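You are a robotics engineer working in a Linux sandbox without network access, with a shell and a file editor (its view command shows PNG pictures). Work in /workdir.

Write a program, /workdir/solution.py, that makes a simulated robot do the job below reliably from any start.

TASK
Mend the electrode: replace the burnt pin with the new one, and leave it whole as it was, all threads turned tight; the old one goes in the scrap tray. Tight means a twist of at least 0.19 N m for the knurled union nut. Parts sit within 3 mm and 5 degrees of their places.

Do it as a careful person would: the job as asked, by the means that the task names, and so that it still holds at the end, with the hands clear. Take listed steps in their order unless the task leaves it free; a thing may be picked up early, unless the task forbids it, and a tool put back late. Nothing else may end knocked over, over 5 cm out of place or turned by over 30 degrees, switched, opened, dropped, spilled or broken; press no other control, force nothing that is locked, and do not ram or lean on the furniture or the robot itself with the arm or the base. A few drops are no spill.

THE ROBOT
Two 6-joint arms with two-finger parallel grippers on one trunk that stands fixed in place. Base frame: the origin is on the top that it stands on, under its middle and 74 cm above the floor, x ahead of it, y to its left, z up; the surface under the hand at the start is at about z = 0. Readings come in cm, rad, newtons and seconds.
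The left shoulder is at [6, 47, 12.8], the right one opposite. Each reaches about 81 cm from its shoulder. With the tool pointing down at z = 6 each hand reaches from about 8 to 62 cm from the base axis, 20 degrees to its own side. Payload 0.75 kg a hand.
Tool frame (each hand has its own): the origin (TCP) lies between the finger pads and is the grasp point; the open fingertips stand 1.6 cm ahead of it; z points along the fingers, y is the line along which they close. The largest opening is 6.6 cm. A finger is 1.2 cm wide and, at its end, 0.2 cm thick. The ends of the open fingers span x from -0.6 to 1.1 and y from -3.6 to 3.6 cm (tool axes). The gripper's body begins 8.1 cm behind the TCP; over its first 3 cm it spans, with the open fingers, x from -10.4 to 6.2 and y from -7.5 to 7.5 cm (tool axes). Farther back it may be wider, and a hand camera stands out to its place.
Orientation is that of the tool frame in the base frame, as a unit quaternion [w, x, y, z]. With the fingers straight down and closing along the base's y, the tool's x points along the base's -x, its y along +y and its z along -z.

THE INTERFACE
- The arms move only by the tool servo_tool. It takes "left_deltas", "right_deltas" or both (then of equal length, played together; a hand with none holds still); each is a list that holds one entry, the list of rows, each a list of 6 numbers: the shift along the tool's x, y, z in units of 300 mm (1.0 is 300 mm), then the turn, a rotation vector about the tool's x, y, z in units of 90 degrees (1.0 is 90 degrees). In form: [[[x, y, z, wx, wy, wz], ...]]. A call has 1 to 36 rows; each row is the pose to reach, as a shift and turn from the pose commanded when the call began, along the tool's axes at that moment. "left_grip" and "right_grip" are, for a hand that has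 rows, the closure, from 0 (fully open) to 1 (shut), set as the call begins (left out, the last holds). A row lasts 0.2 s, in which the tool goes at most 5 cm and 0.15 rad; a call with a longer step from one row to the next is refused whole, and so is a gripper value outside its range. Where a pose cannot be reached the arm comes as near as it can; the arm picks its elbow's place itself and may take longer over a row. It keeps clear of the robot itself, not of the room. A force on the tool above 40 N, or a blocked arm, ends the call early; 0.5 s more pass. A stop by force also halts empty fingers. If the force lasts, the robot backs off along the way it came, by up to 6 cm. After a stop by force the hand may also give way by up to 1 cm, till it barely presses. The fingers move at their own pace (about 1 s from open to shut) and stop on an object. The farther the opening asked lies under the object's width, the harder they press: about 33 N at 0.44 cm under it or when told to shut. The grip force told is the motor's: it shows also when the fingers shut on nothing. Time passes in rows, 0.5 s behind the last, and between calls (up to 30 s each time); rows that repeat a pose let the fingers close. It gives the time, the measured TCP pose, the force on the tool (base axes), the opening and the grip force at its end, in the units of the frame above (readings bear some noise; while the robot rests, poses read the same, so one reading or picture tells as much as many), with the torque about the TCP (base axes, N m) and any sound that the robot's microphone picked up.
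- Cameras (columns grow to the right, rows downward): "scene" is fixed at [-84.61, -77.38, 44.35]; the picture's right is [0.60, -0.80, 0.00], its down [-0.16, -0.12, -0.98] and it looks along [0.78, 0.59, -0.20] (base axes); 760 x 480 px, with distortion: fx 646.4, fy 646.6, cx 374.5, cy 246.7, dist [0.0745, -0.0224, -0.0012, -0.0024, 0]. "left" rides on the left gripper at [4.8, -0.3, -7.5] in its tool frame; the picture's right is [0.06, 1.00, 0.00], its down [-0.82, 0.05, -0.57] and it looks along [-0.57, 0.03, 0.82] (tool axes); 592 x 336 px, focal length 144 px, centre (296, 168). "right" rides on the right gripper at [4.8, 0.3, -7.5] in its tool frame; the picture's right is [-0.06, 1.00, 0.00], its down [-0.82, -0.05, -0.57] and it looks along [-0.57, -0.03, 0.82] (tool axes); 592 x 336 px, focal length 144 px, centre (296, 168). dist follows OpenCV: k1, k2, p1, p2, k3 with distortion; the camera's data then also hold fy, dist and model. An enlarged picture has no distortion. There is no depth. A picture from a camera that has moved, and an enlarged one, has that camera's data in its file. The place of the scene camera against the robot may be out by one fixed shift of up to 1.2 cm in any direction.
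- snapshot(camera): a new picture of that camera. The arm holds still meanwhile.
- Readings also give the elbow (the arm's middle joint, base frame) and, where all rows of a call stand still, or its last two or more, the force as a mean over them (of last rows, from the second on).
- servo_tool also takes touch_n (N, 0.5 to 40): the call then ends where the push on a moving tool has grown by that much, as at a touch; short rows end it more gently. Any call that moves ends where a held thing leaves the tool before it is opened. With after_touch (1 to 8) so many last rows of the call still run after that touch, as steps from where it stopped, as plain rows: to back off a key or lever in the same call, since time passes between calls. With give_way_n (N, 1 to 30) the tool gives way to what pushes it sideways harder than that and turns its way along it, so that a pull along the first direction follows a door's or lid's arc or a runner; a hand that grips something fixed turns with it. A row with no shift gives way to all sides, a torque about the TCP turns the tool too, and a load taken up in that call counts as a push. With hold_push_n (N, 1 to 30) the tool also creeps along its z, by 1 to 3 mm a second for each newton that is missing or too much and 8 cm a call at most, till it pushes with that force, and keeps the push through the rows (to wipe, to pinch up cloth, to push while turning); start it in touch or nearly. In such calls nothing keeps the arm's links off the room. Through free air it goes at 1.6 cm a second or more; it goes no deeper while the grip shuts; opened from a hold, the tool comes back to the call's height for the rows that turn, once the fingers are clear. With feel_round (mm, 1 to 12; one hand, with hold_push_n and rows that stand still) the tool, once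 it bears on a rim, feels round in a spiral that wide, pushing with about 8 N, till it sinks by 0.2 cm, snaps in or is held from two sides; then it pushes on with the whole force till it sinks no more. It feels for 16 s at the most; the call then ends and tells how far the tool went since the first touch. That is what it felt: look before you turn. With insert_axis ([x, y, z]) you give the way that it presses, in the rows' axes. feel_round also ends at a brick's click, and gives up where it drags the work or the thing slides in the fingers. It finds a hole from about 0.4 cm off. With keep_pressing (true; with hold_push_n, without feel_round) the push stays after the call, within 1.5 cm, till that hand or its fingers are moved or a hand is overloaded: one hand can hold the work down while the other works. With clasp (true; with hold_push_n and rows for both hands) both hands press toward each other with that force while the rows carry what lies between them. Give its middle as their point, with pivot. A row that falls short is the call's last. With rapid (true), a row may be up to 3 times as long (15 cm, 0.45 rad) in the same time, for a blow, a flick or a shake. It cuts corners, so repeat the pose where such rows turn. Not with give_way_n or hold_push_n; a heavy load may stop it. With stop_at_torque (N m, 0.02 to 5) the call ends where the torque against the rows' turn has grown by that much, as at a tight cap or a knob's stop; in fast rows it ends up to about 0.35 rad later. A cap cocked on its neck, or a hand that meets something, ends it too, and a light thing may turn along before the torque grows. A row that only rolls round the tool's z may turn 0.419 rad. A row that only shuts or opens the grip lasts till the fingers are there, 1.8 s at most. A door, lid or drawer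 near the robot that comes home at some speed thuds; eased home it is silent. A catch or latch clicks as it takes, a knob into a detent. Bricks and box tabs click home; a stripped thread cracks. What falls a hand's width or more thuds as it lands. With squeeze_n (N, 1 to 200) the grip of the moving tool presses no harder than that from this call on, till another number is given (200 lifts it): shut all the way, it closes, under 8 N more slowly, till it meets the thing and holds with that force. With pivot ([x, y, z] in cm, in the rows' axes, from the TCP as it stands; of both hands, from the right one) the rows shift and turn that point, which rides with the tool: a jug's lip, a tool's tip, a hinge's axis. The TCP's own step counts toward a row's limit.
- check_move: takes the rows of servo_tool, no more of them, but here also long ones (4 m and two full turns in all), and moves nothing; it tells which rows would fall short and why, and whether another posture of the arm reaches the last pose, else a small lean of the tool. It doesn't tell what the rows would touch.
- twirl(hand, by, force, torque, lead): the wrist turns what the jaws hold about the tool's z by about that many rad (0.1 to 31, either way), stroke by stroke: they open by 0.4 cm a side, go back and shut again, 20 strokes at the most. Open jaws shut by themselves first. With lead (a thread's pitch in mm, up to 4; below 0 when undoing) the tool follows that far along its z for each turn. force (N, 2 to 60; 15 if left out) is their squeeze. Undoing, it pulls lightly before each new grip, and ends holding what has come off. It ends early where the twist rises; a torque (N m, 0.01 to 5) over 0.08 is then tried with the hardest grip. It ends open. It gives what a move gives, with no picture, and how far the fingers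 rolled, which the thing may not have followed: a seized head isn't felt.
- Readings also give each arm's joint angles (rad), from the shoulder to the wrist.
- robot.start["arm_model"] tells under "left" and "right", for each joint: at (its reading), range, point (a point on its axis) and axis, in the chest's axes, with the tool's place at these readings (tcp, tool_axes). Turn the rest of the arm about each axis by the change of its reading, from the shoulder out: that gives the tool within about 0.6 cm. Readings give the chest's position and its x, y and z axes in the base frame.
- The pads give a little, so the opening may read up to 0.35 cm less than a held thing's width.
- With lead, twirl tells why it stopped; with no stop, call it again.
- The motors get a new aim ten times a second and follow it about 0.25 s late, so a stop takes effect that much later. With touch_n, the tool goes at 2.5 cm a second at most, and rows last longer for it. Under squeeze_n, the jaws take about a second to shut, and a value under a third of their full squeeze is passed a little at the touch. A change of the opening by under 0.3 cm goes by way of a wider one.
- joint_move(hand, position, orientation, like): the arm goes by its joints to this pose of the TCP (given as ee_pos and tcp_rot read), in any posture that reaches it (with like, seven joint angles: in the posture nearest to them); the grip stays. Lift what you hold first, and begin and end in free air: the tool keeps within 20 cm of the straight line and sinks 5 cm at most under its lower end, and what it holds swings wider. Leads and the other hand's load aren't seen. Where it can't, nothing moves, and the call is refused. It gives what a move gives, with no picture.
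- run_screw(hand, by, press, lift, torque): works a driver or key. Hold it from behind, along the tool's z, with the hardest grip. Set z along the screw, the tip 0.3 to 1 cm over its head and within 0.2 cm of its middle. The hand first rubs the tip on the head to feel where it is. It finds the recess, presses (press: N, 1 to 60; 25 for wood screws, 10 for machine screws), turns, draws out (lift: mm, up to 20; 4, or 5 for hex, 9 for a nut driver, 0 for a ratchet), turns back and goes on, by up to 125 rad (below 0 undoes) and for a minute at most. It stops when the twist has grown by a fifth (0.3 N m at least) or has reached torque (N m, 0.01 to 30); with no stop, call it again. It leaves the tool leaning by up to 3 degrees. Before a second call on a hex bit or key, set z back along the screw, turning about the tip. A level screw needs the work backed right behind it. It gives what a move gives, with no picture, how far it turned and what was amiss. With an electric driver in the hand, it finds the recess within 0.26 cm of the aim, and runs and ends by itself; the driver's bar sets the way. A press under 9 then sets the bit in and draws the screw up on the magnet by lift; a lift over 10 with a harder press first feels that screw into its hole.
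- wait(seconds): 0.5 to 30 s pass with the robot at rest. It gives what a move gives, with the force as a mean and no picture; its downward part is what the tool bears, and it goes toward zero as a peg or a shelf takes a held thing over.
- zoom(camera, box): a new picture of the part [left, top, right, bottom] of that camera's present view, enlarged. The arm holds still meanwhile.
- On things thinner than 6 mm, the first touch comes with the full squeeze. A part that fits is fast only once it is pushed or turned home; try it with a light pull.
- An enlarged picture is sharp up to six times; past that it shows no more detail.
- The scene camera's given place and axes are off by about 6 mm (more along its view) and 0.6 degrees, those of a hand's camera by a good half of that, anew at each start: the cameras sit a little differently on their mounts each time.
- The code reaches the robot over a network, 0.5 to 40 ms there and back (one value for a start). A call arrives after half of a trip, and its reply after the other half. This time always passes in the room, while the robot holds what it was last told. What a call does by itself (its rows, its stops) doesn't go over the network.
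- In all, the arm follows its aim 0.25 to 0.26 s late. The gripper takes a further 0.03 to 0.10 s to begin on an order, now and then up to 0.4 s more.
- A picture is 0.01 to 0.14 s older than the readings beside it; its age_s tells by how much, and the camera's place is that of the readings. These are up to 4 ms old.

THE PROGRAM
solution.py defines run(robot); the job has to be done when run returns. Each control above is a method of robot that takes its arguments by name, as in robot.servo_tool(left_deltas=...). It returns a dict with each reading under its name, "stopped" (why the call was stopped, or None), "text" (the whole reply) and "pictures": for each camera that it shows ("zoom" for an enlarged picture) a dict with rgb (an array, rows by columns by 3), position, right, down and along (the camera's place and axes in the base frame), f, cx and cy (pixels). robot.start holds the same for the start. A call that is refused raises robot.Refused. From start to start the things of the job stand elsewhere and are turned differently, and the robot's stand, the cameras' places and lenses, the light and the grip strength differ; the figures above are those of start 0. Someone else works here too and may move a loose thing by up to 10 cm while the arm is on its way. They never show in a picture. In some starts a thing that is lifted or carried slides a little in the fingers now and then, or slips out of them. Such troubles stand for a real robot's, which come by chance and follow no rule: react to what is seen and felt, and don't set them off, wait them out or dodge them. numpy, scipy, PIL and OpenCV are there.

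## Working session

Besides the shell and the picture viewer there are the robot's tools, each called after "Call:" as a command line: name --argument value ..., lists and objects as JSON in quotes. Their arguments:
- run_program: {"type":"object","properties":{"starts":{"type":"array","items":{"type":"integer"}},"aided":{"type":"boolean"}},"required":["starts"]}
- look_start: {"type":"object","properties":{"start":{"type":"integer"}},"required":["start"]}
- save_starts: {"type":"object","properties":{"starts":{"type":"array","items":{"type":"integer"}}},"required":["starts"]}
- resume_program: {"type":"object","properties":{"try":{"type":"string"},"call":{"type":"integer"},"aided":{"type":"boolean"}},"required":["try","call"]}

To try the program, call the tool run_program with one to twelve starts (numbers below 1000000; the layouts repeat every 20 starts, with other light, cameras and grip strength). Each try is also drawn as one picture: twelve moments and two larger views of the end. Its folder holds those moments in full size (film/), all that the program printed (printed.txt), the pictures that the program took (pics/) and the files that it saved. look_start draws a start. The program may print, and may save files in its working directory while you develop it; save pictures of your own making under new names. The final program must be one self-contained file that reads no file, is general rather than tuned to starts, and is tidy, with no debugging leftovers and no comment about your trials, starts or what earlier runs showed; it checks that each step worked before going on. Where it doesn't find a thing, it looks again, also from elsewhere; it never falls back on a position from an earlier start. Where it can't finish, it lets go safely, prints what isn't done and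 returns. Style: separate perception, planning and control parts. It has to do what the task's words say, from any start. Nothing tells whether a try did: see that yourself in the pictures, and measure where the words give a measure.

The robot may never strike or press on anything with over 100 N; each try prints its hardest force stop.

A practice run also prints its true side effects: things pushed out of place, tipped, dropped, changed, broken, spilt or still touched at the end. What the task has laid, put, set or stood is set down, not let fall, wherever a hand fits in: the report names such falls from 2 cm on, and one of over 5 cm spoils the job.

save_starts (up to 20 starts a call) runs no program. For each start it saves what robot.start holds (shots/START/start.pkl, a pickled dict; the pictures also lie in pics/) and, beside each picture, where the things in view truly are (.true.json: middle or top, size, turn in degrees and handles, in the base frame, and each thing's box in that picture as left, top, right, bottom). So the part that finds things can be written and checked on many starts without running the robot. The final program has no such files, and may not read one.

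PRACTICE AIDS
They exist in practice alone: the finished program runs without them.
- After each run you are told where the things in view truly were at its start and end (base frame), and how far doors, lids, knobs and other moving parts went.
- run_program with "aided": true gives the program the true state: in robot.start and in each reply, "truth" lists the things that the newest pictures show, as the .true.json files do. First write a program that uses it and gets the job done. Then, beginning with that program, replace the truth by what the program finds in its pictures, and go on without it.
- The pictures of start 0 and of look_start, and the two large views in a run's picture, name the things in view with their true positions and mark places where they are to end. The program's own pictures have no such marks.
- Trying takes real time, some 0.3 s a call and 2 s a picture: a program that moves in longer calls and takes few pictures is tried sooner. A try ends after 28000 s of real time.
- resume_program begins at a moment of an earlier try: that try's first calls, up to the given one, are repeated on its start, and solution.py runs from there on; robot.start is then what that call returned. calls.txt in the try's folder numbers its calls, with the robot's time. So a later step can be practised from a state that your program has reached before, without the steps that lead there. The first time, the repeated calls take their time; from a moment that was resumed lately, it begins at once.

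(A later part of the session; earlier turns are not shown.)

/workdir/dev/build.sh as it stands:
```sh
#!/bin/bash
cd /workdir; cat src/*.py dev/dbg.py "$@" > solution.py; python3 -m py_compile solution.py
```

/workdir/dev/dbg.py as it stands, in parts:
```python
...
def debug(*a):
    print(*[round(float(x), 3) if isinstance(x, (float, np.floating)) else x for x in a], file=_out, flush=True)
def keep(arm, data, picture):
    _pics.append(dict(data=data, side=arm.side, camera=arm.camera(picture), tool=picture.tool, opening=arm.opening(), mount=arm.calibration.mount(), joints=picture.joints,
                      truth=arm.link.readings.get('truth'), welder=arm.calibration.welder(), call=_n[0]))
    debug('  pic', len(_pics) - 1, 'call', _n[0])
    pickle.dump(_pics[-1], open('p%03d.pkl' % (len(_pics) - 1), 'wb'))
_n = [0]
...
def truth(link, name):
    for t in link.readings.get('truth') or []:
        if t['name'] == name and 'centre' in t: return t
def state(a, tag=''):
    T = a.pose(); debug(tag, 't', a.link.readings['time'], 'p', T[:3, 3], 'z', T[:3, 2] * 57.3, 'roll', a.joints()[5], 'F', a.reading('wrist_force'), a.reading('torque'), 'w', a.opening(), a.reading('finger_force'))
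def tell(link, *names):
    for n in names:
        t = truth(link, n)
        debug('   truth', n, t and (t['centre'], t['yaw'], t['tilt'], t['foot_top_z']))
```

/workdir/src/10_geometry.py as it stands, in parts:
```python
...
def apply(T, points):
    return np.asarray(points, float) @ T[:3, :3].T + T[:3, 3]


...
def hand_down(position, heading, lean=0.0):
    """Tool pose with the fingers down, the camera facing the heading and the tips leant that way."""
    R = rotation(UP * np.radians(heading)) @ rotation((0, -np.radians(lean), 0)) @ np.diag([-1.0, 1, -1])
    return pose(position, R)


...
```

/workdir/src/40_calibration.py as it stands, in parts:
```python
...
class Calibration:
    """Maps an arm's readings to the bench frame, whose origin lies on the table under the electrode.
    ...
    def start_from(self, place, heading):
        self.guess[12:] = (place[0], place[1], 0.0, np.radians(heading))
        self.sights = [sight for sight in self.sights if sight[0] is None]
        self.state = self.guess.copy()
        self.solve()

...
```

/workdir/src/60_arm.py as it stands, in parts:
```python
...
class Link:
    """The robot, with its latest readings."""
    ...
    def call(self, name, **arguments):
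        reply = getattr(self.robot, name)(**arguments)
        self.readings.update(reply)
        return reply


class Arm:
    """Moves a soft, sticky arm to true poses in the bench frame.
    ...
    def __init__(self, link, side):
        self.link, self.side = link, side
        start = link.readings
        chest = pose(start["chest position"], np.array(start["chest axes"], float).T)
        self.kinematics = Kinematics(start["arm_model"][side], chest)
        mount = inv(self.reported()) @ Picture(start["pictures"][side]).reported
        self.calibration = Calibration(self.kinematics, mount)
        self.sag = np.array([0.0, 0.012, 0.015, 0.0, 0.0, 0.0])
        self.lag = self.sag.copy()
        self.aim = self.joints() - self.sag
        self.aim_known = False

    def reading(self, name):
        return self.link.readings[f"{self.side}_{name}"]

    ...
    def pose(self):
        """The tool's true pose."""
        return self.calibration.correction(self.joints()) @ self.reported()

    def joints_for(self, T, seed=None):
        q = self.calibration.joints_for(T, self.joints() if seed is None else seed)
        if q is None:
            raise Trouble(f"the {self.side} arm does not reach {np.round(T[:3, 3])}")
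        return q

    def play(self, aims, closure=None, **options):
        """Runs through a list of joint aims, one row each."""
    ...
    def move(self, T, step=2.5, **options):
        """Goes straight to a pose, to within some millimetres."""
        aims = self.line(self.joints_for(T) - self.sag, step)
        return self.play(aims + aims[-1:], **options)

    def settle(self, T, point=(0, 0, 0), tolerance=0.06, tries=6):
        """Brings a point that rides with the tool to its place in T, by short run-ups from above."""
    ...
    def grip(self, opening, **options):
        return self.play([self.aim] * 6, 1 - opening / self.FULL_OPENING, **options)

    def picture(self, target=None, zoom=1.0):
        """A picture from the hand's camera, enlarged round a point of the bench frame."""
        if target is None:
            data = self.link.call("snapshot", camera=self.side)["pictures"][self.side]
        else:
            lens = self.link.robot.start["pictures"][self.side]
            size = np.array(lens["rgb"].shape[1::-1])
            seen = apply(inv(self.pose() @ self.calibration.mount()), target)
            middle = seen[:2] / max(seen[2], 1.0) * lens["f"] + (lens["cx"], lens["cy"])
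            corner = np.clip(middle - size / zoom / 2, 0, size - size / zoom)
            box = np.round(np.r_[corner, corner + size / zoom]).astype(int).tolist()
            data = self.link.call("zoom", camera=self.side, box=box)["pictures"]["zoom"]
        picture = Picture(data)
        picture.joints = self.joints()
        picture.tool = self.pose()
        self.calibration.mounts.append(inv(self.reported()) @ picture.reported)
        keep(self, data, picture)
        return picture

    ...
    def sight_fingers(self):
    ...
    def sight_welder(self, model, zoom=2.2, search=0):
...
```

View /workdir/pics/m.png

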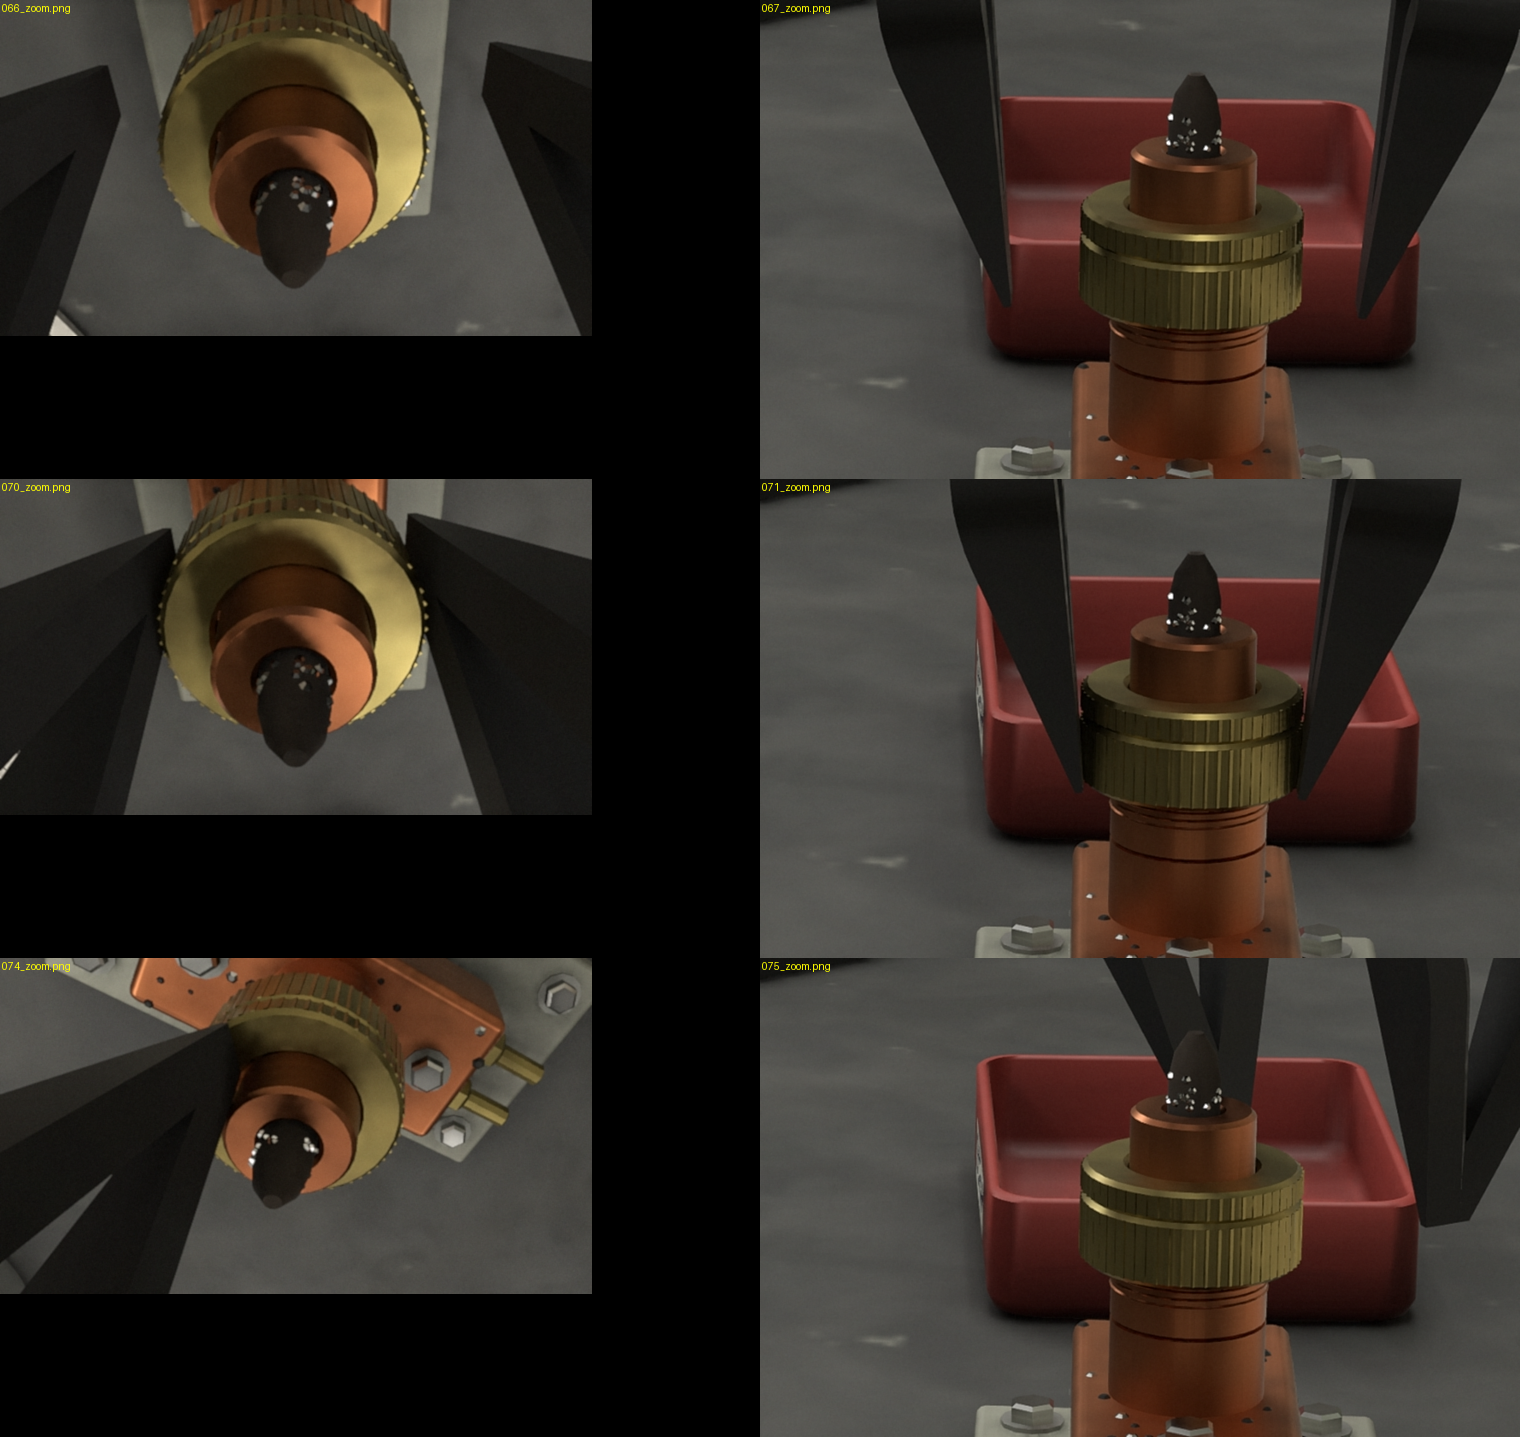

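```bash
cd /workdir
python3 - <<'EOF'
import re
s=open('/workdir/src/60_arm.py').read()
s=s.replace('''        self.calibration = Calibration(self.kinematics, mount)
''','''        self.calibration = Calibration(self.kinematics, mount)
        self.lens = start["pictures"][side]
''').replace('lens = self.link.robot.start["pictures"][self.side]','lens = self.lens')
open('/workdir/src/60_arm.py','w').write(s)
EOF
cat >> dev/dbg.py <<'EOF'
import io
class _P(pickle.Pickler):
    def persistent_id(self, o):
        if isinstance(o, type) and globals().get(o.__name__) is o and o.__module__ == Link.__module__: return o.__name__
        if o is _robot[0]: return '@robot'
        if callable(o) and getattr(o, '__module__', None) == Link.__module__ and hasattr(o, '__code__'): return o.__name__
    def reducer_override(self, o):
        if type(o).__module__ == Link.__module__ and not isinstance(o, type) and not callable(o): return (object.__new__, (type(o),), o.__dict__)
        return NotImplemented
class _U(pickle.Unpickler):
    def persistent_load(self, n): return _robot[0] if n == '@robot' else globals()[n]
_robot = [object()]
def checkpoint(link, obj, tag=''):
    _robot[0] = link.robot
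    _P(open('ck%d.pkl' % _n[0], 'wb')).dump((_n[0], obj)); debug('CHECKPOINT', _n[0], tag)
def restore(robot, path):
    _robot[0] = robot
    _n[0], obj = _U(open('/workdir/runs/' + path + '.pkl', 'rb')).load()
    return obj
def scene_zoom(link, P, half=56):
    d=_scene[0]; q=np.array([d['right'],d['down'],d['along']])@(np.array(P)-d['position']); u=q[:2]/q[2]*d['f']+[d['cx'],d['cy']]
    link.call('zoom',camera='scene',box=[int(u[0]-half),int(u[1]-half*.63),int(u[0]+half),int(u[1]+half*.63)])
_scene = [None]
EOF
cat > dev/x0.py <<'EOF'
def prelude(robot):
    link=Link(robot); a=Arm(link,'right'); l=Arm(link,'left'); link.scene=_scene[0]=robot.start['pictures']['scene']
    c=truth(link,'knurled union nut')['centre']
    l.move(hand_down((20,38,30),-30))
    a.calibration.start_from(c,0)
    a.move(hand_down((0,-2,22),90)); a.sight_fingers(); a.sight_welder(assembled_outline,2,70)
    for p,h in (((0,2,15),90),((2,0,16),10),((-2,0,16),150),((0,0,14),90)):
        a.move(hand_down(p,h)); a.sight_welder(assembled_outline)
    debug(np.degrees(a.calibration.state[:6]),a.calibration.state[6:9],a.calibration.state[12:])
    return link,a,c
def resume(robot,path):
    o=restore(robot,path); _scene[0]=o[0].scene; return o
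def at(z,roll_heading,x=0.3,c=(0,0)):
    return hand_down((c[0],c[1],z),roll_heading)@pose((-x,0,0))
EOF
cat > dev/x2.py <<'EOF'
def run(robot):
    link,a,c=prelude(robot)
    a.settle(at(12.5,90),tolerance=.2)
    checkpoint(link,(link,a,c))
    N='knurled union nut'
    for x in (0,.15,.3,.5):
        a.settle(at(8.6,90,x),tolerance=.1); state(a,'at nut %s'%x)
        a.grip(0); state(a,'gripped'); a.grip(6.6); state(a,'open')
    h0=-30; z=8.6
    for s in range(8):
        a.move(at(z,h0)); a.settle(at(z,h0),tolerance=.12,tries=3); state(a,'ready')
        a.grip(0); state(a,'grip')
        for k in range(4):
            aims=[]; q=a.aim
            for h in np.linspace(h0+45*k,h0+45*k+45,5)[1:]:
                q=a.joints_for(at(z+(h-h0)/360*.15,h),q); aims.append(q-a.sag)
            a.play(aims+aims[-1:]); state(a,'  turn')
        a.picture((0,0,9),4); tell(link,N); scene_zoom(link,[c[0],c[1],9])
        z0=a.pose()[2,3]
        a.move(at(z+.8,h0+180)); state(a,'  pull')
        if a.pose()[2,3]>z0+.3: break
        a.move(at(z,h0+180)); a.grip(6.6); z+=.075
    checkpoint(link,(link,a,c))
EOF
dev/build.sh dev/x0.py dev/x2.py
```

```text
(no output)
```

Call:
run_program --starts '[17]' --aided true

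```text
start 17: the program crashed; ended at 67 s after 37 calls; force stops 0; side effects: nutw nut is still touched; picture: runs/007_start17/film.png
truly, at the start (base frame, cm): new pin middle [21.6, -35.2, 2.9], turned -66.0 degrees; electrode head middle [23.0, -10.0, 8.4], turned -90.0 degrees; knurled union nut middle [23.0, -10.0, 7.7], turned -90.0 degrees; burnt pin middle [23.0, -10.0, 8.4], turned -90.0 degrees; scrap tray top [23.5, 12.5, 0.4], turned -87.0 degrees; pin stand middle [22.5, -26.5, 1.0], turned -90.0 degrees; leaflet middle [48.4, -11.4, 13.3], turned -69.0 degrees
truly, at the end (base frame, cm): new pin middle [21.6, -35.2, 2.9], turned -66.0 degrees; electrode head middle [23.0, -10.0, 8.4], turned -90.0 degrees; knurled union nut middle [23.0, -10.0, 7.7], turned -90.0 degrees; burnt pin middle [23.0, -10.0, 8.4], turned -90.0 degrees; scrap tray top [23.5, 12.5, 0.4], turned -87.0 degrees; pin stand middle [22.5, -26.5, 1.0], turned -90.0 degrees; scrap tray middle [23.5, 12.5, 1.5], turned -87.0 degrees; leaflet middle [48.4, -11.4, 13.3], turned -69.0 degrees
Traceback (most recent call last):
  File "solution.py", line 713, in run
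    a.play(aims+aims[-1:]); state(a,'  turn')
    ~~~~~~^^^^^^^^^^^^^^^^
  File "solution.py", line 517, in play
    reply = self.link.call("servo_tool", **arguments, **options)
  File "solution.py", line 644, in _logged
    r = _call(self, name, **k); _n[0] += 1
  File "solution.py", line 457, in call
    reply = getattr(self.robot, name)(**arguments)
Refused: row 1 steps farther than a row can; nothing moved
```

```bash
cd /workdir; d=$(ls -d runs/* | tail -1); grep -v "  pic\|^settle\|^welder" $d/out.txt | cut -c1-170
```

```text
fingers 1.0 [ 0.08  0.04  0.24 -0.   -0.   -0.  ]
[-0.   -0.23 -0.3   1.06 -0.61 -2.23] [-0.06  0.23 -0.15] [23.05 -9.7   0.02 -0.01]
CHECKPOINT 15 
at nut 0 t 25.3 p [ 0.03 -0.    8.68] z [  0.05  -0.17 -57.3 ] roll -0.387 F [-0.3, 2.0, 4.3] [-0.09, 0.12, -0.14] w 6.6 0.0
gripped t 27.4 p [ 0.06 -0.05  8.55] z [  0.05  -0.18 -57.3 ] roll -0.389 F [0.8, 3.3, 6.0] [-0.14, 0.17, -0.05] w 4.11 32.3
open t 29.5 p [ 0.09 -0.1   8.49] z [  0.29  -0.25 -57.3 ] roll -0.389 F [0.8, 3.0, 3.5] [-0.09, 0.11, -0.03] w 6.6 0.1
at nut 0.15 t 39.9 p [-0.    0.18  8.5 ] z [  0.12   0.06 -57.3 ] roll -0.38 F [0.7, 1.9, 3.9] [-0.1, 0.07, -0.18] w 6.6 0.0
gripped t 42.0 p [0.05 0.17 8.42] z [  0.04  -0.02 -57.3 ] roll -0.382 F [-1.3, -0.7, 2.4] [0.13, -0.23, -0.06] w 4.11 32.8
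open t 44.1 p [0.09 0.12 8.38] z [  0.2   -0.18 -57.3 ] roll -0.382 F [0.8, 1.7, 1.7] [-0.05, 0.11, 0.02] w 6.6 0.0
at nut 0.3 t 45.9 p [-0.09  0.31  8.59] z [  0.04   0.47 -57.3 ] roll -0.379 F [0.6, 2.1, 3.3] [-0.09, 0.1, -0.17] w 6.6 0.0
gripped t 48.0 p [0.05 0.16 8.37] z [  0.2   -0.17 -57.3 ] roll -0.384 F [-2.7, -4.3, -0.4] [0.24, -0.35, -0.05] w 4.11 32.4
open t 50.9 p [0.04 0.14 8.38] z [  0.04  -0.34 -57.3 ] roll -0.384 F [-1.0, -1.6, -0.6] [0.12, -0.04, -0.05] w 6.6 0.1
at nut 0.5 t 54.4 p [-0.07  0.46  8.48] z [  0.11  -0.1  -57.3 ] roll -0.377 F [1.4, 2.6, 3.1] [-0.13, 0.08, -0.07] w 6.6 0.1
gripped t 56.5 p [0.02 0.36 8.43] z [  0.28  -0.26 -57.3 ] roll -0.377 F [-1.5, -0.8, 3.0] [0.11, -0.21, -0.07] w 4.11 33.3
open t 58.6 p [-0.03  0.31  8.4 ] z [  0.19  -0.34 -57.3 ] roll -0.377 F [-0.8, -0.7, 2.5] [0.1, -0.08, -0.06] w 6.6 0.1
ready t 65.1 p [ 0.3  -0.21  8.71] z [  0.17   0.1  -57.3 ] roll 1.702 F [0.4, 2.0, 3.5] [-0.09, 0.12, -0.15] w 6.6 0.0
grip t 67.2 p [ 0.37 -0.15  8.6 ] z [  0.26   0.43 -57.3 ] roll 1.7 F [-0.4, 0.1, 3.2] [0.06, -0.08, -0.05] w 4.11 32.9
```

```bash
cd /workdir && cat > dev/x2.py <<'EOF'
def run(robot):
    link,a,c=resume(robot,'007_start17/ck15')
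    N='knurled union nut'
    h0=-30; z=8.6; X=0.2
    for s in range(8):
        a.move(at(z,h0,X)); a.settle(at(z,h0,X),tolerance=.12,tries=3); state(a,'ready')
        a.grip(0); state(a,'grip')
        for k in range(3):
            aims=[]; q=a.aim
            for h in np.linspace(h0+60*k,h0+60*k+60,9)[1:]:
                q=a.joints_for(at(z+(h-h0)/360*.15,h,X),q); aims.append(q-a.sag)
            a.play(aims+aims[-1:]); state(a,'  turn')
        a.picture((0,0,9),4); tell(link,N); scene_zoom(link,[c[0],c[1],9])
        z0=a.pose()[2,3]
        a.move(at(z+.8,h0+180,X)); state(a,'  pull')
        if a.pose()[2,3]>z0+.3: break
        a.move(at(z,h0+180,X)); a.grip(6.6); z+=.075
    checkpoint(link,(link,a,c))
EOF
dev/build.sh dev/x0.py dev/x2.py
```

```text
(no output)
```

Call:
resume_program --try "007_start17" --call 15 --aided true

```text
start 17: the program ran to its end; ended at 208 s after 95 calls; force stops 0; side effects: none; picture: runs/008_start17/film.png
truly, at the start (base frame, cm): new pin middle [21.6, -35.2, 2.9], turned -66.0 degrees; electrode head middle [23.0, -10.0, 8.4], turned -90.0 degrees; knurled union nut middle [23.0, -10.0, 7.7], turned -90.0 degrees; burnt pin middle [23.0, -10.0, 8.4], turned -90.0 degrees; scrap tray top [23.5, 12.5, 0.4], turned -87.0 degrees; pin stand middle [22.5, -26.5, 1.0], turned -90.0 degrees; leaflet middle [48.4, -11.4, 13.3], turned -69.0 degrees
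truly, at the end (base frame, cm): new pin middle [21.6, -35.2, 2.9], turned -66.0 degrees; electrode head middle [23.0, -10.0, 8.4], turned -90.0 degrees; knurled union nut middle [23.0, -10.0, 8.3], turned -106.0 degrees; burnt pin middle [23.0, -10.0, 8.4], turned -90.0 degrees; scrap tray top [23.5, 12.5, 0.4], turned -87.0 degrees; pin stand middle [22.5, -26.5, 1.0], turned -90.0 degrees; scrap tray middle [23.5, 12.5, 1.5], turned -87.0 degrees; leaflet middle [48.4, -11.4, 13.3], turned -69.0 degrees
```

```bash
cd /workdir; d=$(ls -d runs/* | tail -1); echo $d; grep -v "  pic\|^settle\|^welder" $d/out.txt | cut -c1-170
```

```text
runs/008_start17
ready t 33.5 p [ 0.2  -0.09  8.53] z [ -0.01  -0.08 -57.3 ] roll 1.705 F [-0.2, 2.0, 3.9] [-0.07, 0.09, -0.13] w 6.6 0.0
grip t 35.6 p [ 0.29 -0.09  8.49] z [ -0.17   0.2  -57.3 ] roll 1.7 F [2.6, 6.9, 7.7] [-0.28, 0.23, -0.06] w 4.11 32.5
  turn t 37.9 p [0.41 0.24 8.57] z [  0.23   0.79 -57.29] roll 0.665 F [2.7, 4.1, -1.8] [-0.26, 0.07, -0.18] w 4.0 28.7
  turn t 40.3 p [0.05 0.46 8.59] z [ -0.11   0.96 -57.29] roll -0.372 F [0.9, 2.4, -2.6] [0.31, 0.41, -0.22] w 4.0 28.7
  turn t 42.6 p [-0.31  0.25  8.61] z [ -0.33   0.11 -57.3 ] roll -1.419 F [2.7, 9.1, 4.7] [-0.34, 0.03, -0.2] w 4.0 28.7
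   truth knurled union nut ([23.0, -10.0, 7.7], 75.0, 0, [6.8, 8.7])
  pull t 43.6 p [-0.31  0.25  8.61] z [ -0.33   0.11 -57.3 ] roll -1.419 F [1.4, 4.1, -12.0] [0.17, -0.09, -0.13] w 4.0 29.0
ready t 55.3 p [ 0.19 -0.13  8.75] z [ -0.34   0.01 -57.3 ] roll 1.7 F [0.2, 1.8, 4.6] [-0.08, 0.09, -0.15] w 6.6 0.0
grip t 57.4 p [ 0.26 -0.09  8.64] z [ -0.17   0.2  -57.3 ] roll 1.7 F [0.1, 0.2, 1.9] [0.34, 0.14, -0.03] w 4.0 32.9
  turn t 59.8 p [0.26 0.15 8.65] z [  0.41   0.48 -57.3 ] roll 0.675 F [0.2, -0.5, -0.5] [0.18, 0.14, -0.2] w 4.0 32.7
  turn t 62.1 p [0.04 0.29 8.65] z [  0.2    0.46 -57.3 ] roll -0.367 F [-0.3, -0.3, 0.6] [0.19, 0.27, -0.2] w 4.0 32.1
  turn t 64.4 p [-0.2   0.17  8.68] z [  0.24   0.06 -57.3 ] roll -1.41 F [2.3, 4.6, 2.1] [-0.29, 0.19, -0.21] w 4.0 32.6
   truth knurled union nut ([23.0, -10.0, 7.8], -106.0, 0, [6.9, 8.8])
  pull t 65.4 p [-0.2   0.17  8.68] z [  0.24   0.06 -57.3 ] roll -1.414 F [1.1, 2.4, -10.5] [0.1, -0.05, -0.13] w 4.0 32.6
ready t 77.1 p [ 0.08 -0.12  8.58] z [  0.43   0.25 -57.3 ] roll 1.716 F [0.6, 1.8, 3.3] [-0.08, 0.15, -0.13] w 6.6 0.0
grip t 79.2 p [ 0.12 -0.01  8.55] z [  0.47   0.37 -57.3 ] roll 1.714 F [-1.7, -1.0, 1.9] [0.32, -0.23, -0.11] w 4.0 32.6
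  turn t 81.6 p [0.16 0.11 8.57] z [ -0.26  -0.16 -57.3 ] roll 0.667 F [0.5, 1.9, -1.7] [-0.17, -0.02, -0.21] w 4.0 33.0
  turn t 83.9 p [0.04 0.16 8.62] z [ -0.2   -0.25 -57.3 ] roll -0.379 F [-0.2, -0.8, -4.9] [0.22, -0.2, -0.18] w 4.0 33.1
  turn t 86.2 p [-0.05  0.12  8.64] z [ -0.17  -0.53 -57.3 ] roll -1.415 F [-0.3, -2.6, -4.5] [0.51, -0.14, -0.16] w 4.0 32.2
   truth knurled union nut ([23.0, -10.0, 7.9], 74.0, 0, [6.9, 8.8])
  pull t 87.2 p [-0.05  0.12  8.65] z [ -0.2   -0.65 -57.3 ] roll -1.417 F [-1.7, -4.2, -17.5] [0.47, -0.11, -0.14] w 4.0 32.6
ready t 98.5 p [ 0.23 -0.1   8.86] z [ -0.34   0.01 -57.3 ] roll 1.7 F [0.6, 2.5, 3.2] [-0.09, 0.12, -0.15] w 6.6 0.0
grip t 100.6 p [ 0.35 -0.12  8.68] z [ -0.15  -0.16 -57.3 ] roll 1.696 F [0.8, 2.5, 4.0] [-0.19, -0.08, -0.09] w 4.01 32.8
  turn t 103.0 p [0.32 0.23 8.72] z [  0.44   0.37 -57.3 ] roll 0.668 F [0.8, -0.6, -5.3] [-0.01, -0.24, -0.15] w 4.01 32.9
  turn t 105.3 p [0.03 0.4  8.75] z [  0.12   0.39 -57.3 ] roll -0.374 F [0.3, 3.5, -5.5] [0.38, -0.1, -0.19] w 4.01 33.2
  turn t 107.6 p [-0.28  0.24  8.77] z [  0.11  -0.38 -57.3 ] roll -1.412 F [1.3, 4.8, -0.6] [0.38, -0.24, -0.2] w 4.01 32.9
   truth knurled union nut ([23.0, -10.0, 8.0], -106.0, 0, [7.0, 8.9])
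  pull t 108.6 p [-0.29  0.24  8.78] z [  0.11  -0.38 -57.3 ] roll -1.414 F [0.7, 3.2, -13.4] [0.52, -0.19, -0.12] w 4.01 32.7
ready t 123.8 p [ 0.29 -0.16  8.92] z [  0.02   0.03 -57.3 ] roll 1.7 F [0.5, 0.5, 2.4] [0.12, -0.02, -0.05] w 6.6 0.0
grip t 125.9 p [ 0.32 -0.11  8.9 ] z [ -0.17   0.19 -57.3 ] roll 1.696 F [0.3, 2.6, 2.5] [-0.32, -0.03, -0.11] w 4.01 33.1
  turn t 128.2 p [0.31 0.19 8.93] z [  0.22   0.79 -57.29] roll 0.668 F [0.4, -0.2, -3.6] [0.01, -0.18, -0.19] w 4.01 32.7
  turn t 130.6 p [0.06 0.37 8.92] z [ -0.28   0.64 -57.3 ] roll -0.374 F [2.1, 4.0, -0.8] [0.1, 0.29, -0.16] w 4.01 33.2
  turn t 132.9 p [-0.22  0.22  8.97] z [ -0.49   0.04 -57.3 ] roll -1.419 F [2.0, 6.5, 2.9] [-0.22, -0.01, -0.17] w 4.01 33.0
   truth knurled union nut ([23.0, -10.0, 8.0], 73.0, 0, [7.1, 9.0])
  pull t 133.9 p [-0.23  0.22  8.97] z [ -0.48   0.04 -57.3 ] roll -1.421 F [1.2, 2.9, -12.8] [0.09, -0.09, -0.13] w 4.01 32.8
ready t 147.3 p [ 0.27 -0.17  8.89] z [  0.26   0.07 -57.3 ] roll 1.707 F [0.6, 2.2, 3.7] [-0.08, 0.1, -0.09] w 6.6 0.1
grip t 149.5 p [ 0.31 -0.1   8.85] z [  0.16   0.1  -57.3 ] roll 1.705 F [-3.0, -5.2, 1.9] [0.33, -0.18, -0.1] w 4.01 32.9
  turn t 151.8 p [0.31 0.2  8.89] z [  0.16   0.54 -57.3 ] roll 0.67 F [-1.5, -3.6, -7.9] [0.49, -0.17, -0.17] w 4.01 33.6
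  turn t 154.1 p [0.05 0.35 8.9 ] z [ -0.04   0.55 -57.3 ] roll -0.375 F [2.1, 5.1, -1.8] [0.08, 0.18, -0.13] w 4.01 33.3
  turn t 156.5 p [-0.22  0.22  8.92] z [ -0.26  -0.03 -57.3 ] roll -1.417 F [1.6, 5.5, 1.7] [0.08, -0.1, -0.19] w 4.01 33.2
   truth knurled union nut ([23.0, -10.0, 8.1], -107.0, 0, [7.2, 9.1])
  pull t 157.4 p [-0.23  0.22  8.92] z [ -0.26  -0.03 -57.3 ] roll -1.421 F [-0.7, 0.3, -12.3] [0.34, -0.21, -0.16] w 4.01 32.7
ready t 172.6 p [ 0.18 -0.13  8.92] z [  0.36   0.04 -57.3 ] roll 1.714 F [0.8, 1.6, 3.7] [-0.08, 0.12, -0.15] w 6.6 0.0
grip t 174.7 p [ 0.22 -0.06  8.91] z [  0.32   0.29 -57.3 ] roll 1.71 F [-2.3, -1.4, 2.4] [0.12, -0.11, -0.08] w 4.0 32.2
  turn t 177.1 p [0.23 0.15 8.92] z [ -0.09   0.12 -57.3 ] roll 0.674 F [-2.7, -4.6, -5.2] [0.44, -0.03, -0.23] w 4.0 32.9
  turn t 179.4 p [0.03 0.25 8.95] z [  0.03  -0.01 -57.3 ] roll -0.377 F [-0.2, 0.3, -4.7] [0.27, -0.26, -0.15] w 4.0 32.4
  turn t 181.7 p [-0.13  0.15  8.97] z [ -0.15  -0.43 -57.3 ] roll -1.41 F [1.8, 4.3, -1.5] [0.32, -0.08, -0.17] w 4.0 32.8
   truth knurled union nut ([23.0, -10.0, 8.2], 73.0, 0, [7.2, 9.1])
  pull t 182.7 p [-0.14  0.15  8.97] z [ -0.18  -0.54 -57.3 ] roll -1.412 F [0.2, 1.6, -15.0] [0.54, -0.15, -0.18] w 4.0 32.4
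ready t 194.0 p [ 0.16 -0.02  9.25] z [  0.11  -0.01 -57.3 ] roll 1.709 F [-0.2, 1.8, 4.5] [-0.07, 0.13, -0.15] w 6.6 0.2
grip t 196.1 p [ 0.25 -0.06  9.16] z [  0.09  -0.11 -57.3 ] roll 1.702 F [1.9, 3.9, 6.5] [-0.23, 0.18, -0.05] w 4.01 32.5
  turn t 198.6 p [0.24 0.17 9.2 ] z [  0.     0.27 -57.3 ] roll 0.665 F [-2.3, -2.8, -0.4] [0.14, -0.12, -0.21] w 4.01 32.4
  turn t 200.9 p [0.02 0.27 9.2 ] z [ -0.12   0.31 -57.3 ] roll -0.375 F [-1.7, 0.0, -0.3] [0.11, 0.12, -0.2] w 4.0 32.7
  turn t 203.2 p [-0.16  0.16  9.24] z [ -0.15  -0.06 -57.3 ] roll -1.422 F [1.6, 5.7, 2.3] [-0.29, 0.08, -0.18] w 4.0 32.5
   truth knurled union nut ([23.0, -10.0, 8.3], -106.0, 0, [7.3, 9.2])
  pull t 204.2 p [-0.16  0.17  9.25] z [ -0.15  -0.06 -57.3 ] roll -1.426 F [0.3, 4.5, -11.9] [0.14, -0.13, -0.12] w 4.0 32.5
CHECKPOINT 110 
```

```bash
cd /workdir && tail -2 runs/008_start17/calls.txt
cat > dev/x3.py <<'EOF'
def run(robot):
    link,a,c=resume(robot,'008_start17/ck110')
    N='knurled union nut'
    h0=-30; z=9.2; X=0.2
    for s in range(8):
        a.move(at(z,h0,X)); a.settle(at(z,h0,X),tolerance=.12,tries=3); state(a,'ready')
        a.grip(0)
        for k in range(2):
            aims=[]; q=a.aim
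            for h in np.linspace(h0+90*k,h0+90*k+90,13)[1:]:
                q=a.joints_for(at(z+(h-h0)/360*.15,h,X),q); aims.append(q-a.sag)
            a.play(aims+aims[-1:]); state(a,'  turn')
        a.picture((0,0,9),4); tell(link,N)
        z0=a.pose()[2,3]
        a.move(at(z+.8,h0+180,X)); state(a,'  pull')
        if a.pose()[2,3]>z0+.2: break
        a.move(at(z,h0+180,X)); a.grip(6.6); z+=.075
    else: return
    scene_zoom(link,[c[0],c[1],9])
    a.move(at(14.5,h0+180,X),step=.5); state(a,'lifted'); a.picture((0,0,12),3.5); scene_zoom(link,[c[0],c[1],10.5]); tell(link,N,'electrode head','burnt pin')
    a.move(at(15,90,X,(-8,-8))); a.picture(apply(a.pose(),(0,0,.8)),4); a.picture((0,0,8),4)
    a.settle(at(2.6,90,X,(-8,-8)),tolerance=.3); state(a,'over table'); 
    a.move(at(1.2,90,X,(-8,-8)),step=.3,touch_n=4); state(a,'down'); tell(link,N); a.grip(6.6); state(a,'open'); a.picture((-8,-8,1.5),4); tell(link,N)
    a.move(at(14,90,X,(-8,-8))); a.picture((-8,-8,1.5),6); 
    a.move(at(14,90,X)); a.picture((0,0,9),6)
    checkpoint(link,(link,a,c))
    a.settle(at(10.1,90,X),tolerance=.12,tries=3); a.grip(0); state(a,'head'); a.picture((0,0,9),5); scene_zoom(link,[c[0],c[1],9])
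    a.move(at(15,90,X),step=.5); state(a,'lifted'); a.picture((0,0,13),4); scene_zoom(link,[c[0],c[1],11]); tell(link,'electrode head','burnt pin')
    a.move(at(15,90,X,(7,-10))); a.picture(apply(a.pose(),(0,0,1.2)),6)
    a.settle(at(3.8,90,X,(7,-10)),tolerance=.3); state(a,'over table'); scene_zoom(link,[c[0]+7,c[1]-10,2])
    a.move(at(2.4,90,X,(7,-10)),step=.3,touch_n=4); state(a,'down'); a.grip(6.6); state(a,'open'); a.picture((7,-10,1.5),6); tell(link,'electrode head')
    a.move(at(14,90,X,(7,-10))); a.move(at(14,90,X)); a.picture((0,0,9),6)
    checkpoint(link,(link,a,c))
    a.settle(at(10.1,90,X),tolerance=.12,tries=3); a.grip(0); state(a,'pin'); a.picture((0,0,9),5)
    a.move(at(13,90,X),step=.5); state(a,'lifted'); a.picture((0,0,10),5); scene_zoom(link,[c[0],c[1],10])
    a.move(at(14,90,X,(3,-4))); a.picture((0,0,7.4),6); a.picture(apply(a.pose(),(0,0,2)),6); tell(link,'burnt pin')
    checkpoint(link,(link,a,c))
EOF
dev/build.sh dev/x0.py dev/x3.py
```

```text
109 205.1 s servo_tool
110 207.7 s servo_tool
```

Call:
resume_program --try "008_start17" --call 110 --aided true

```text
start 17: the program ran to its end; ended at 274 s after 52 calls; force stops 0; side effects: none; picture: runs/009_start17/film.png
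truly, at the start (base frame, cm): new pin middle [21.6, -35.2, 2.9], turned -66.0 degrees; electrode head middle [23.0, -10.0, 8.4], turned -90.0 degrees; knurled union nut middle [23.0, -10.0, 7.7], turned -90.0 degrees; burnt pin middle [23.0, -10.0, 8.4], turned -90.0 degrees; scrap tray top [23.5, 12.5, 0.4], turned -87.0 degrees; pin stand middle [22.5, -26.5, 1.0], turned -90.0 degrees; leaflet middle [48.4, -11.4, 13.3], turned -69.0 degrees
truly, at the end (base frame, cm): new pin middle [21.6, -35.2, 2.9], turned -66.0 degrees; electrode head middle [29.9, -19.9, 1.4], turned -90.0 degrees; knurled union nut middle [14.9, -17.5, 1.0], turned 14.0 degrees; burnt pin middle [25.3, -30.3, 0.7], turned -58.0 degrees; pin stand middle [22.5, -26.5, 1.0], turned -90.0 degrees; leaflet middle [48.4, -11.4, 13.3], turned -69.0 degrees; scrap tray middle [23.5, 12.5, 1.5], turned -87.0 degrees
```

```bash
cd /workdir; d=$(ls -d runs/* | tail -1); echo $d; grep -v "  pic\|^settle\|^welder" $d/out.txt | cut -c1-200; ls $d/pics/*.png | xargs -n1 basename | tr '\n' ' '
```

```text
runs/009_start17
ready t 219.4 p [-0.02  0.01  8.96] z [ -0.12  -0.41 -57.3 ] roll 1.71 F [-0.3, -0.3, 3.5] [-0.1, 0.14, -0.11] w 6.6 0.0
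  turn t 224.6 p [-0.    0.02  8.98] z [ -0.19  -0.38 -57.3 ] roll 0.147 F [-2.8, -4.7, -4.3] [0.09, -0.1, -0.11] w 4.0 33.5
  turn t 227.8 p [0.01 0.04 8.99] z [ -0.21  -0.28 -57.3 ] roll -1.421 F [1.6, 5.7, -1.6] [-0.09, 0.0, -0.11] w 4.0 32.6
   truth knurled union nut ([23.0, -10.0, 8.3], 73.0, 1, [7.3, 9.3])
  pull t 228.7 p [-0.02 -0.04  9.23] z [ -0.22  -0.27 -57.3 ] roll -1.422 F [1.3, 3.6, -7.7] [0.22, -0.09, -0.13] w 4.0 32.2
lifted t 231.5 p [-0.09 -0.2  13.42] z [ -0.71  -1.44 -57.28] roll -1.426 F [0.3, -0.7, -6.5] [0.12, -0.08, -0.06] w 4.0 33.0
   truth knurled union nut ([22.9, -10.2, 12.8], 73.0, 2, [11.7, 13.8])
   truth electrode head ([23.0, -10.0, 8.4], -92.0, 0, [7.0, 9.7])
   truth burnt pin ([23.0, -10.0, 8.4], -96.0, 0, [5.5, 11.2])
over table t 237.5 p [-8.02 -7.79  2.65] z [  0.1    0.11 -57.3 ] roll -0.246 F [-0.8, 2.5, 2.4] [-0.15, 0.1, -0.16] w 4.0 32.9
   [128 servo_tool] stopped in row 5 (right hand): the force on the tool changed by as much as was asked; the commanded pose now lies on the row's line, as far along as the tool got | stopped in row 5
down t 239.2 p [-7.96 -7.56  1.76] z [  0.06   0.67 -57.3 ] roll -0.253 F [1.3, 1.1, 0.3] [-0.09, 0.05, 0.07] w 4.0 33.0
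   truth knurled union nut ([14.9, -17.5, 1.1], 14.0, 1, [0.1, 2.1])
open t 241.3 p [-7.95 -7.57  1.76] z [  0.14   0.59 -57.3 ] roll -0.253 F [1.2, 0.8, 0.4] [-0.11, 0.07, 0.05] w 6.6 0.1
   truth knurled union nut ([14.9, -17.5, 1.0], 14.0, 0, [0.0, 1.9])
CHECKPOINT 134 
head t 249.6 p [0.05 0.14 9.91] z [ -0.05   0.08 -57.3 ] roll -0.387 F [-0.9, -0.5, 4.2] [-0.01, 0.06, -0.04] w 2.23 33.0
lifted t 252.6 p [-0.07 -0.12 14.11] z [ -0.52  -1.6  -57.28] roll -0.386 F [1.2, -0.9, -6.6] [0.14, 0.0, 0.09] w 2.21 33.2
   truth electrode head ([22.9, -10.3, 12.6], -90.0, 1, [11.2, 14.0])
   truth burnt pin ([22.9, -10.3, 10.3], -96.0, 0, [7.5, 13.2])
over table t 257.2 p [ 7.04 -9.79  3.97] z [  0.22  -0.02 -57.3 ] roll -0.67 F [0.4, 2.0, 3.2] [-0.06, 0.12, -0.18] w 2.21 33.3
   [147 servo_tool] stopped in row 5 (right hand): the force on the tool changed by as much as was asked; the commanded pose now lies on the row's line, as far along as the tool got | stopped in row 5
down t 258.9 p [ 7.15 -9.66  2.9 ] z [  0.25   0.13 -57.3 ] roll -0.674 F [-0.8, -0.8, -0.5] [0.06, -0.14, -0.07] w 2.21 33.4
open t 261.3 p [ 7.23 -9.75  2.9 ] z [  0.49  -0.11 -57.3 ] roll -0.67 F [-0.8, -1.1, -1.0] [0.11, -0.01, 0.08] w 6.6 0.1
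   truth electrode head ([29.9, -19.9, 1.4], -90.0, 0, [0.0, 2.7])
CHECKPOINT 152 
pin t 269.8 p [0.04 0.15 9.74] z [ -0.13  -0.34 -57.3 ] roll -0.384 F [-2.2, -2.3, 1.3] [0.1, -0.11, -0.05] w 0.0 24.4
lifted t 272.1 p [-0.06 -0.13 12.14] z [ -0.42  -1.53 -57.28] roll -0.384 F [-0.6, -1.0, -5.6] [0.16, 0.01, 0.04] w 0.0 23.7
   truth burnt pin ([25.3, -30.3, 0.7], -58.0, 95, [-0.5, 1.9])
CHECKPOINT 162 
150_zoom.png 152_zoom.png 154_zoom.png 155_zoom.png 157_zoom.png 158_zoom.png 163_zoom.png 165_zoom.png 167_zoom.png 171_zoom.png 172_zoom.png 174_zoom.png 175_zoom.png 178_zoom.png 180_zoom.png 183_zoom.png 186_zoom.png 191_zoom.png 193_zoom.png 194_zoom.png 196_zoom.png 197_zoom.png 
```

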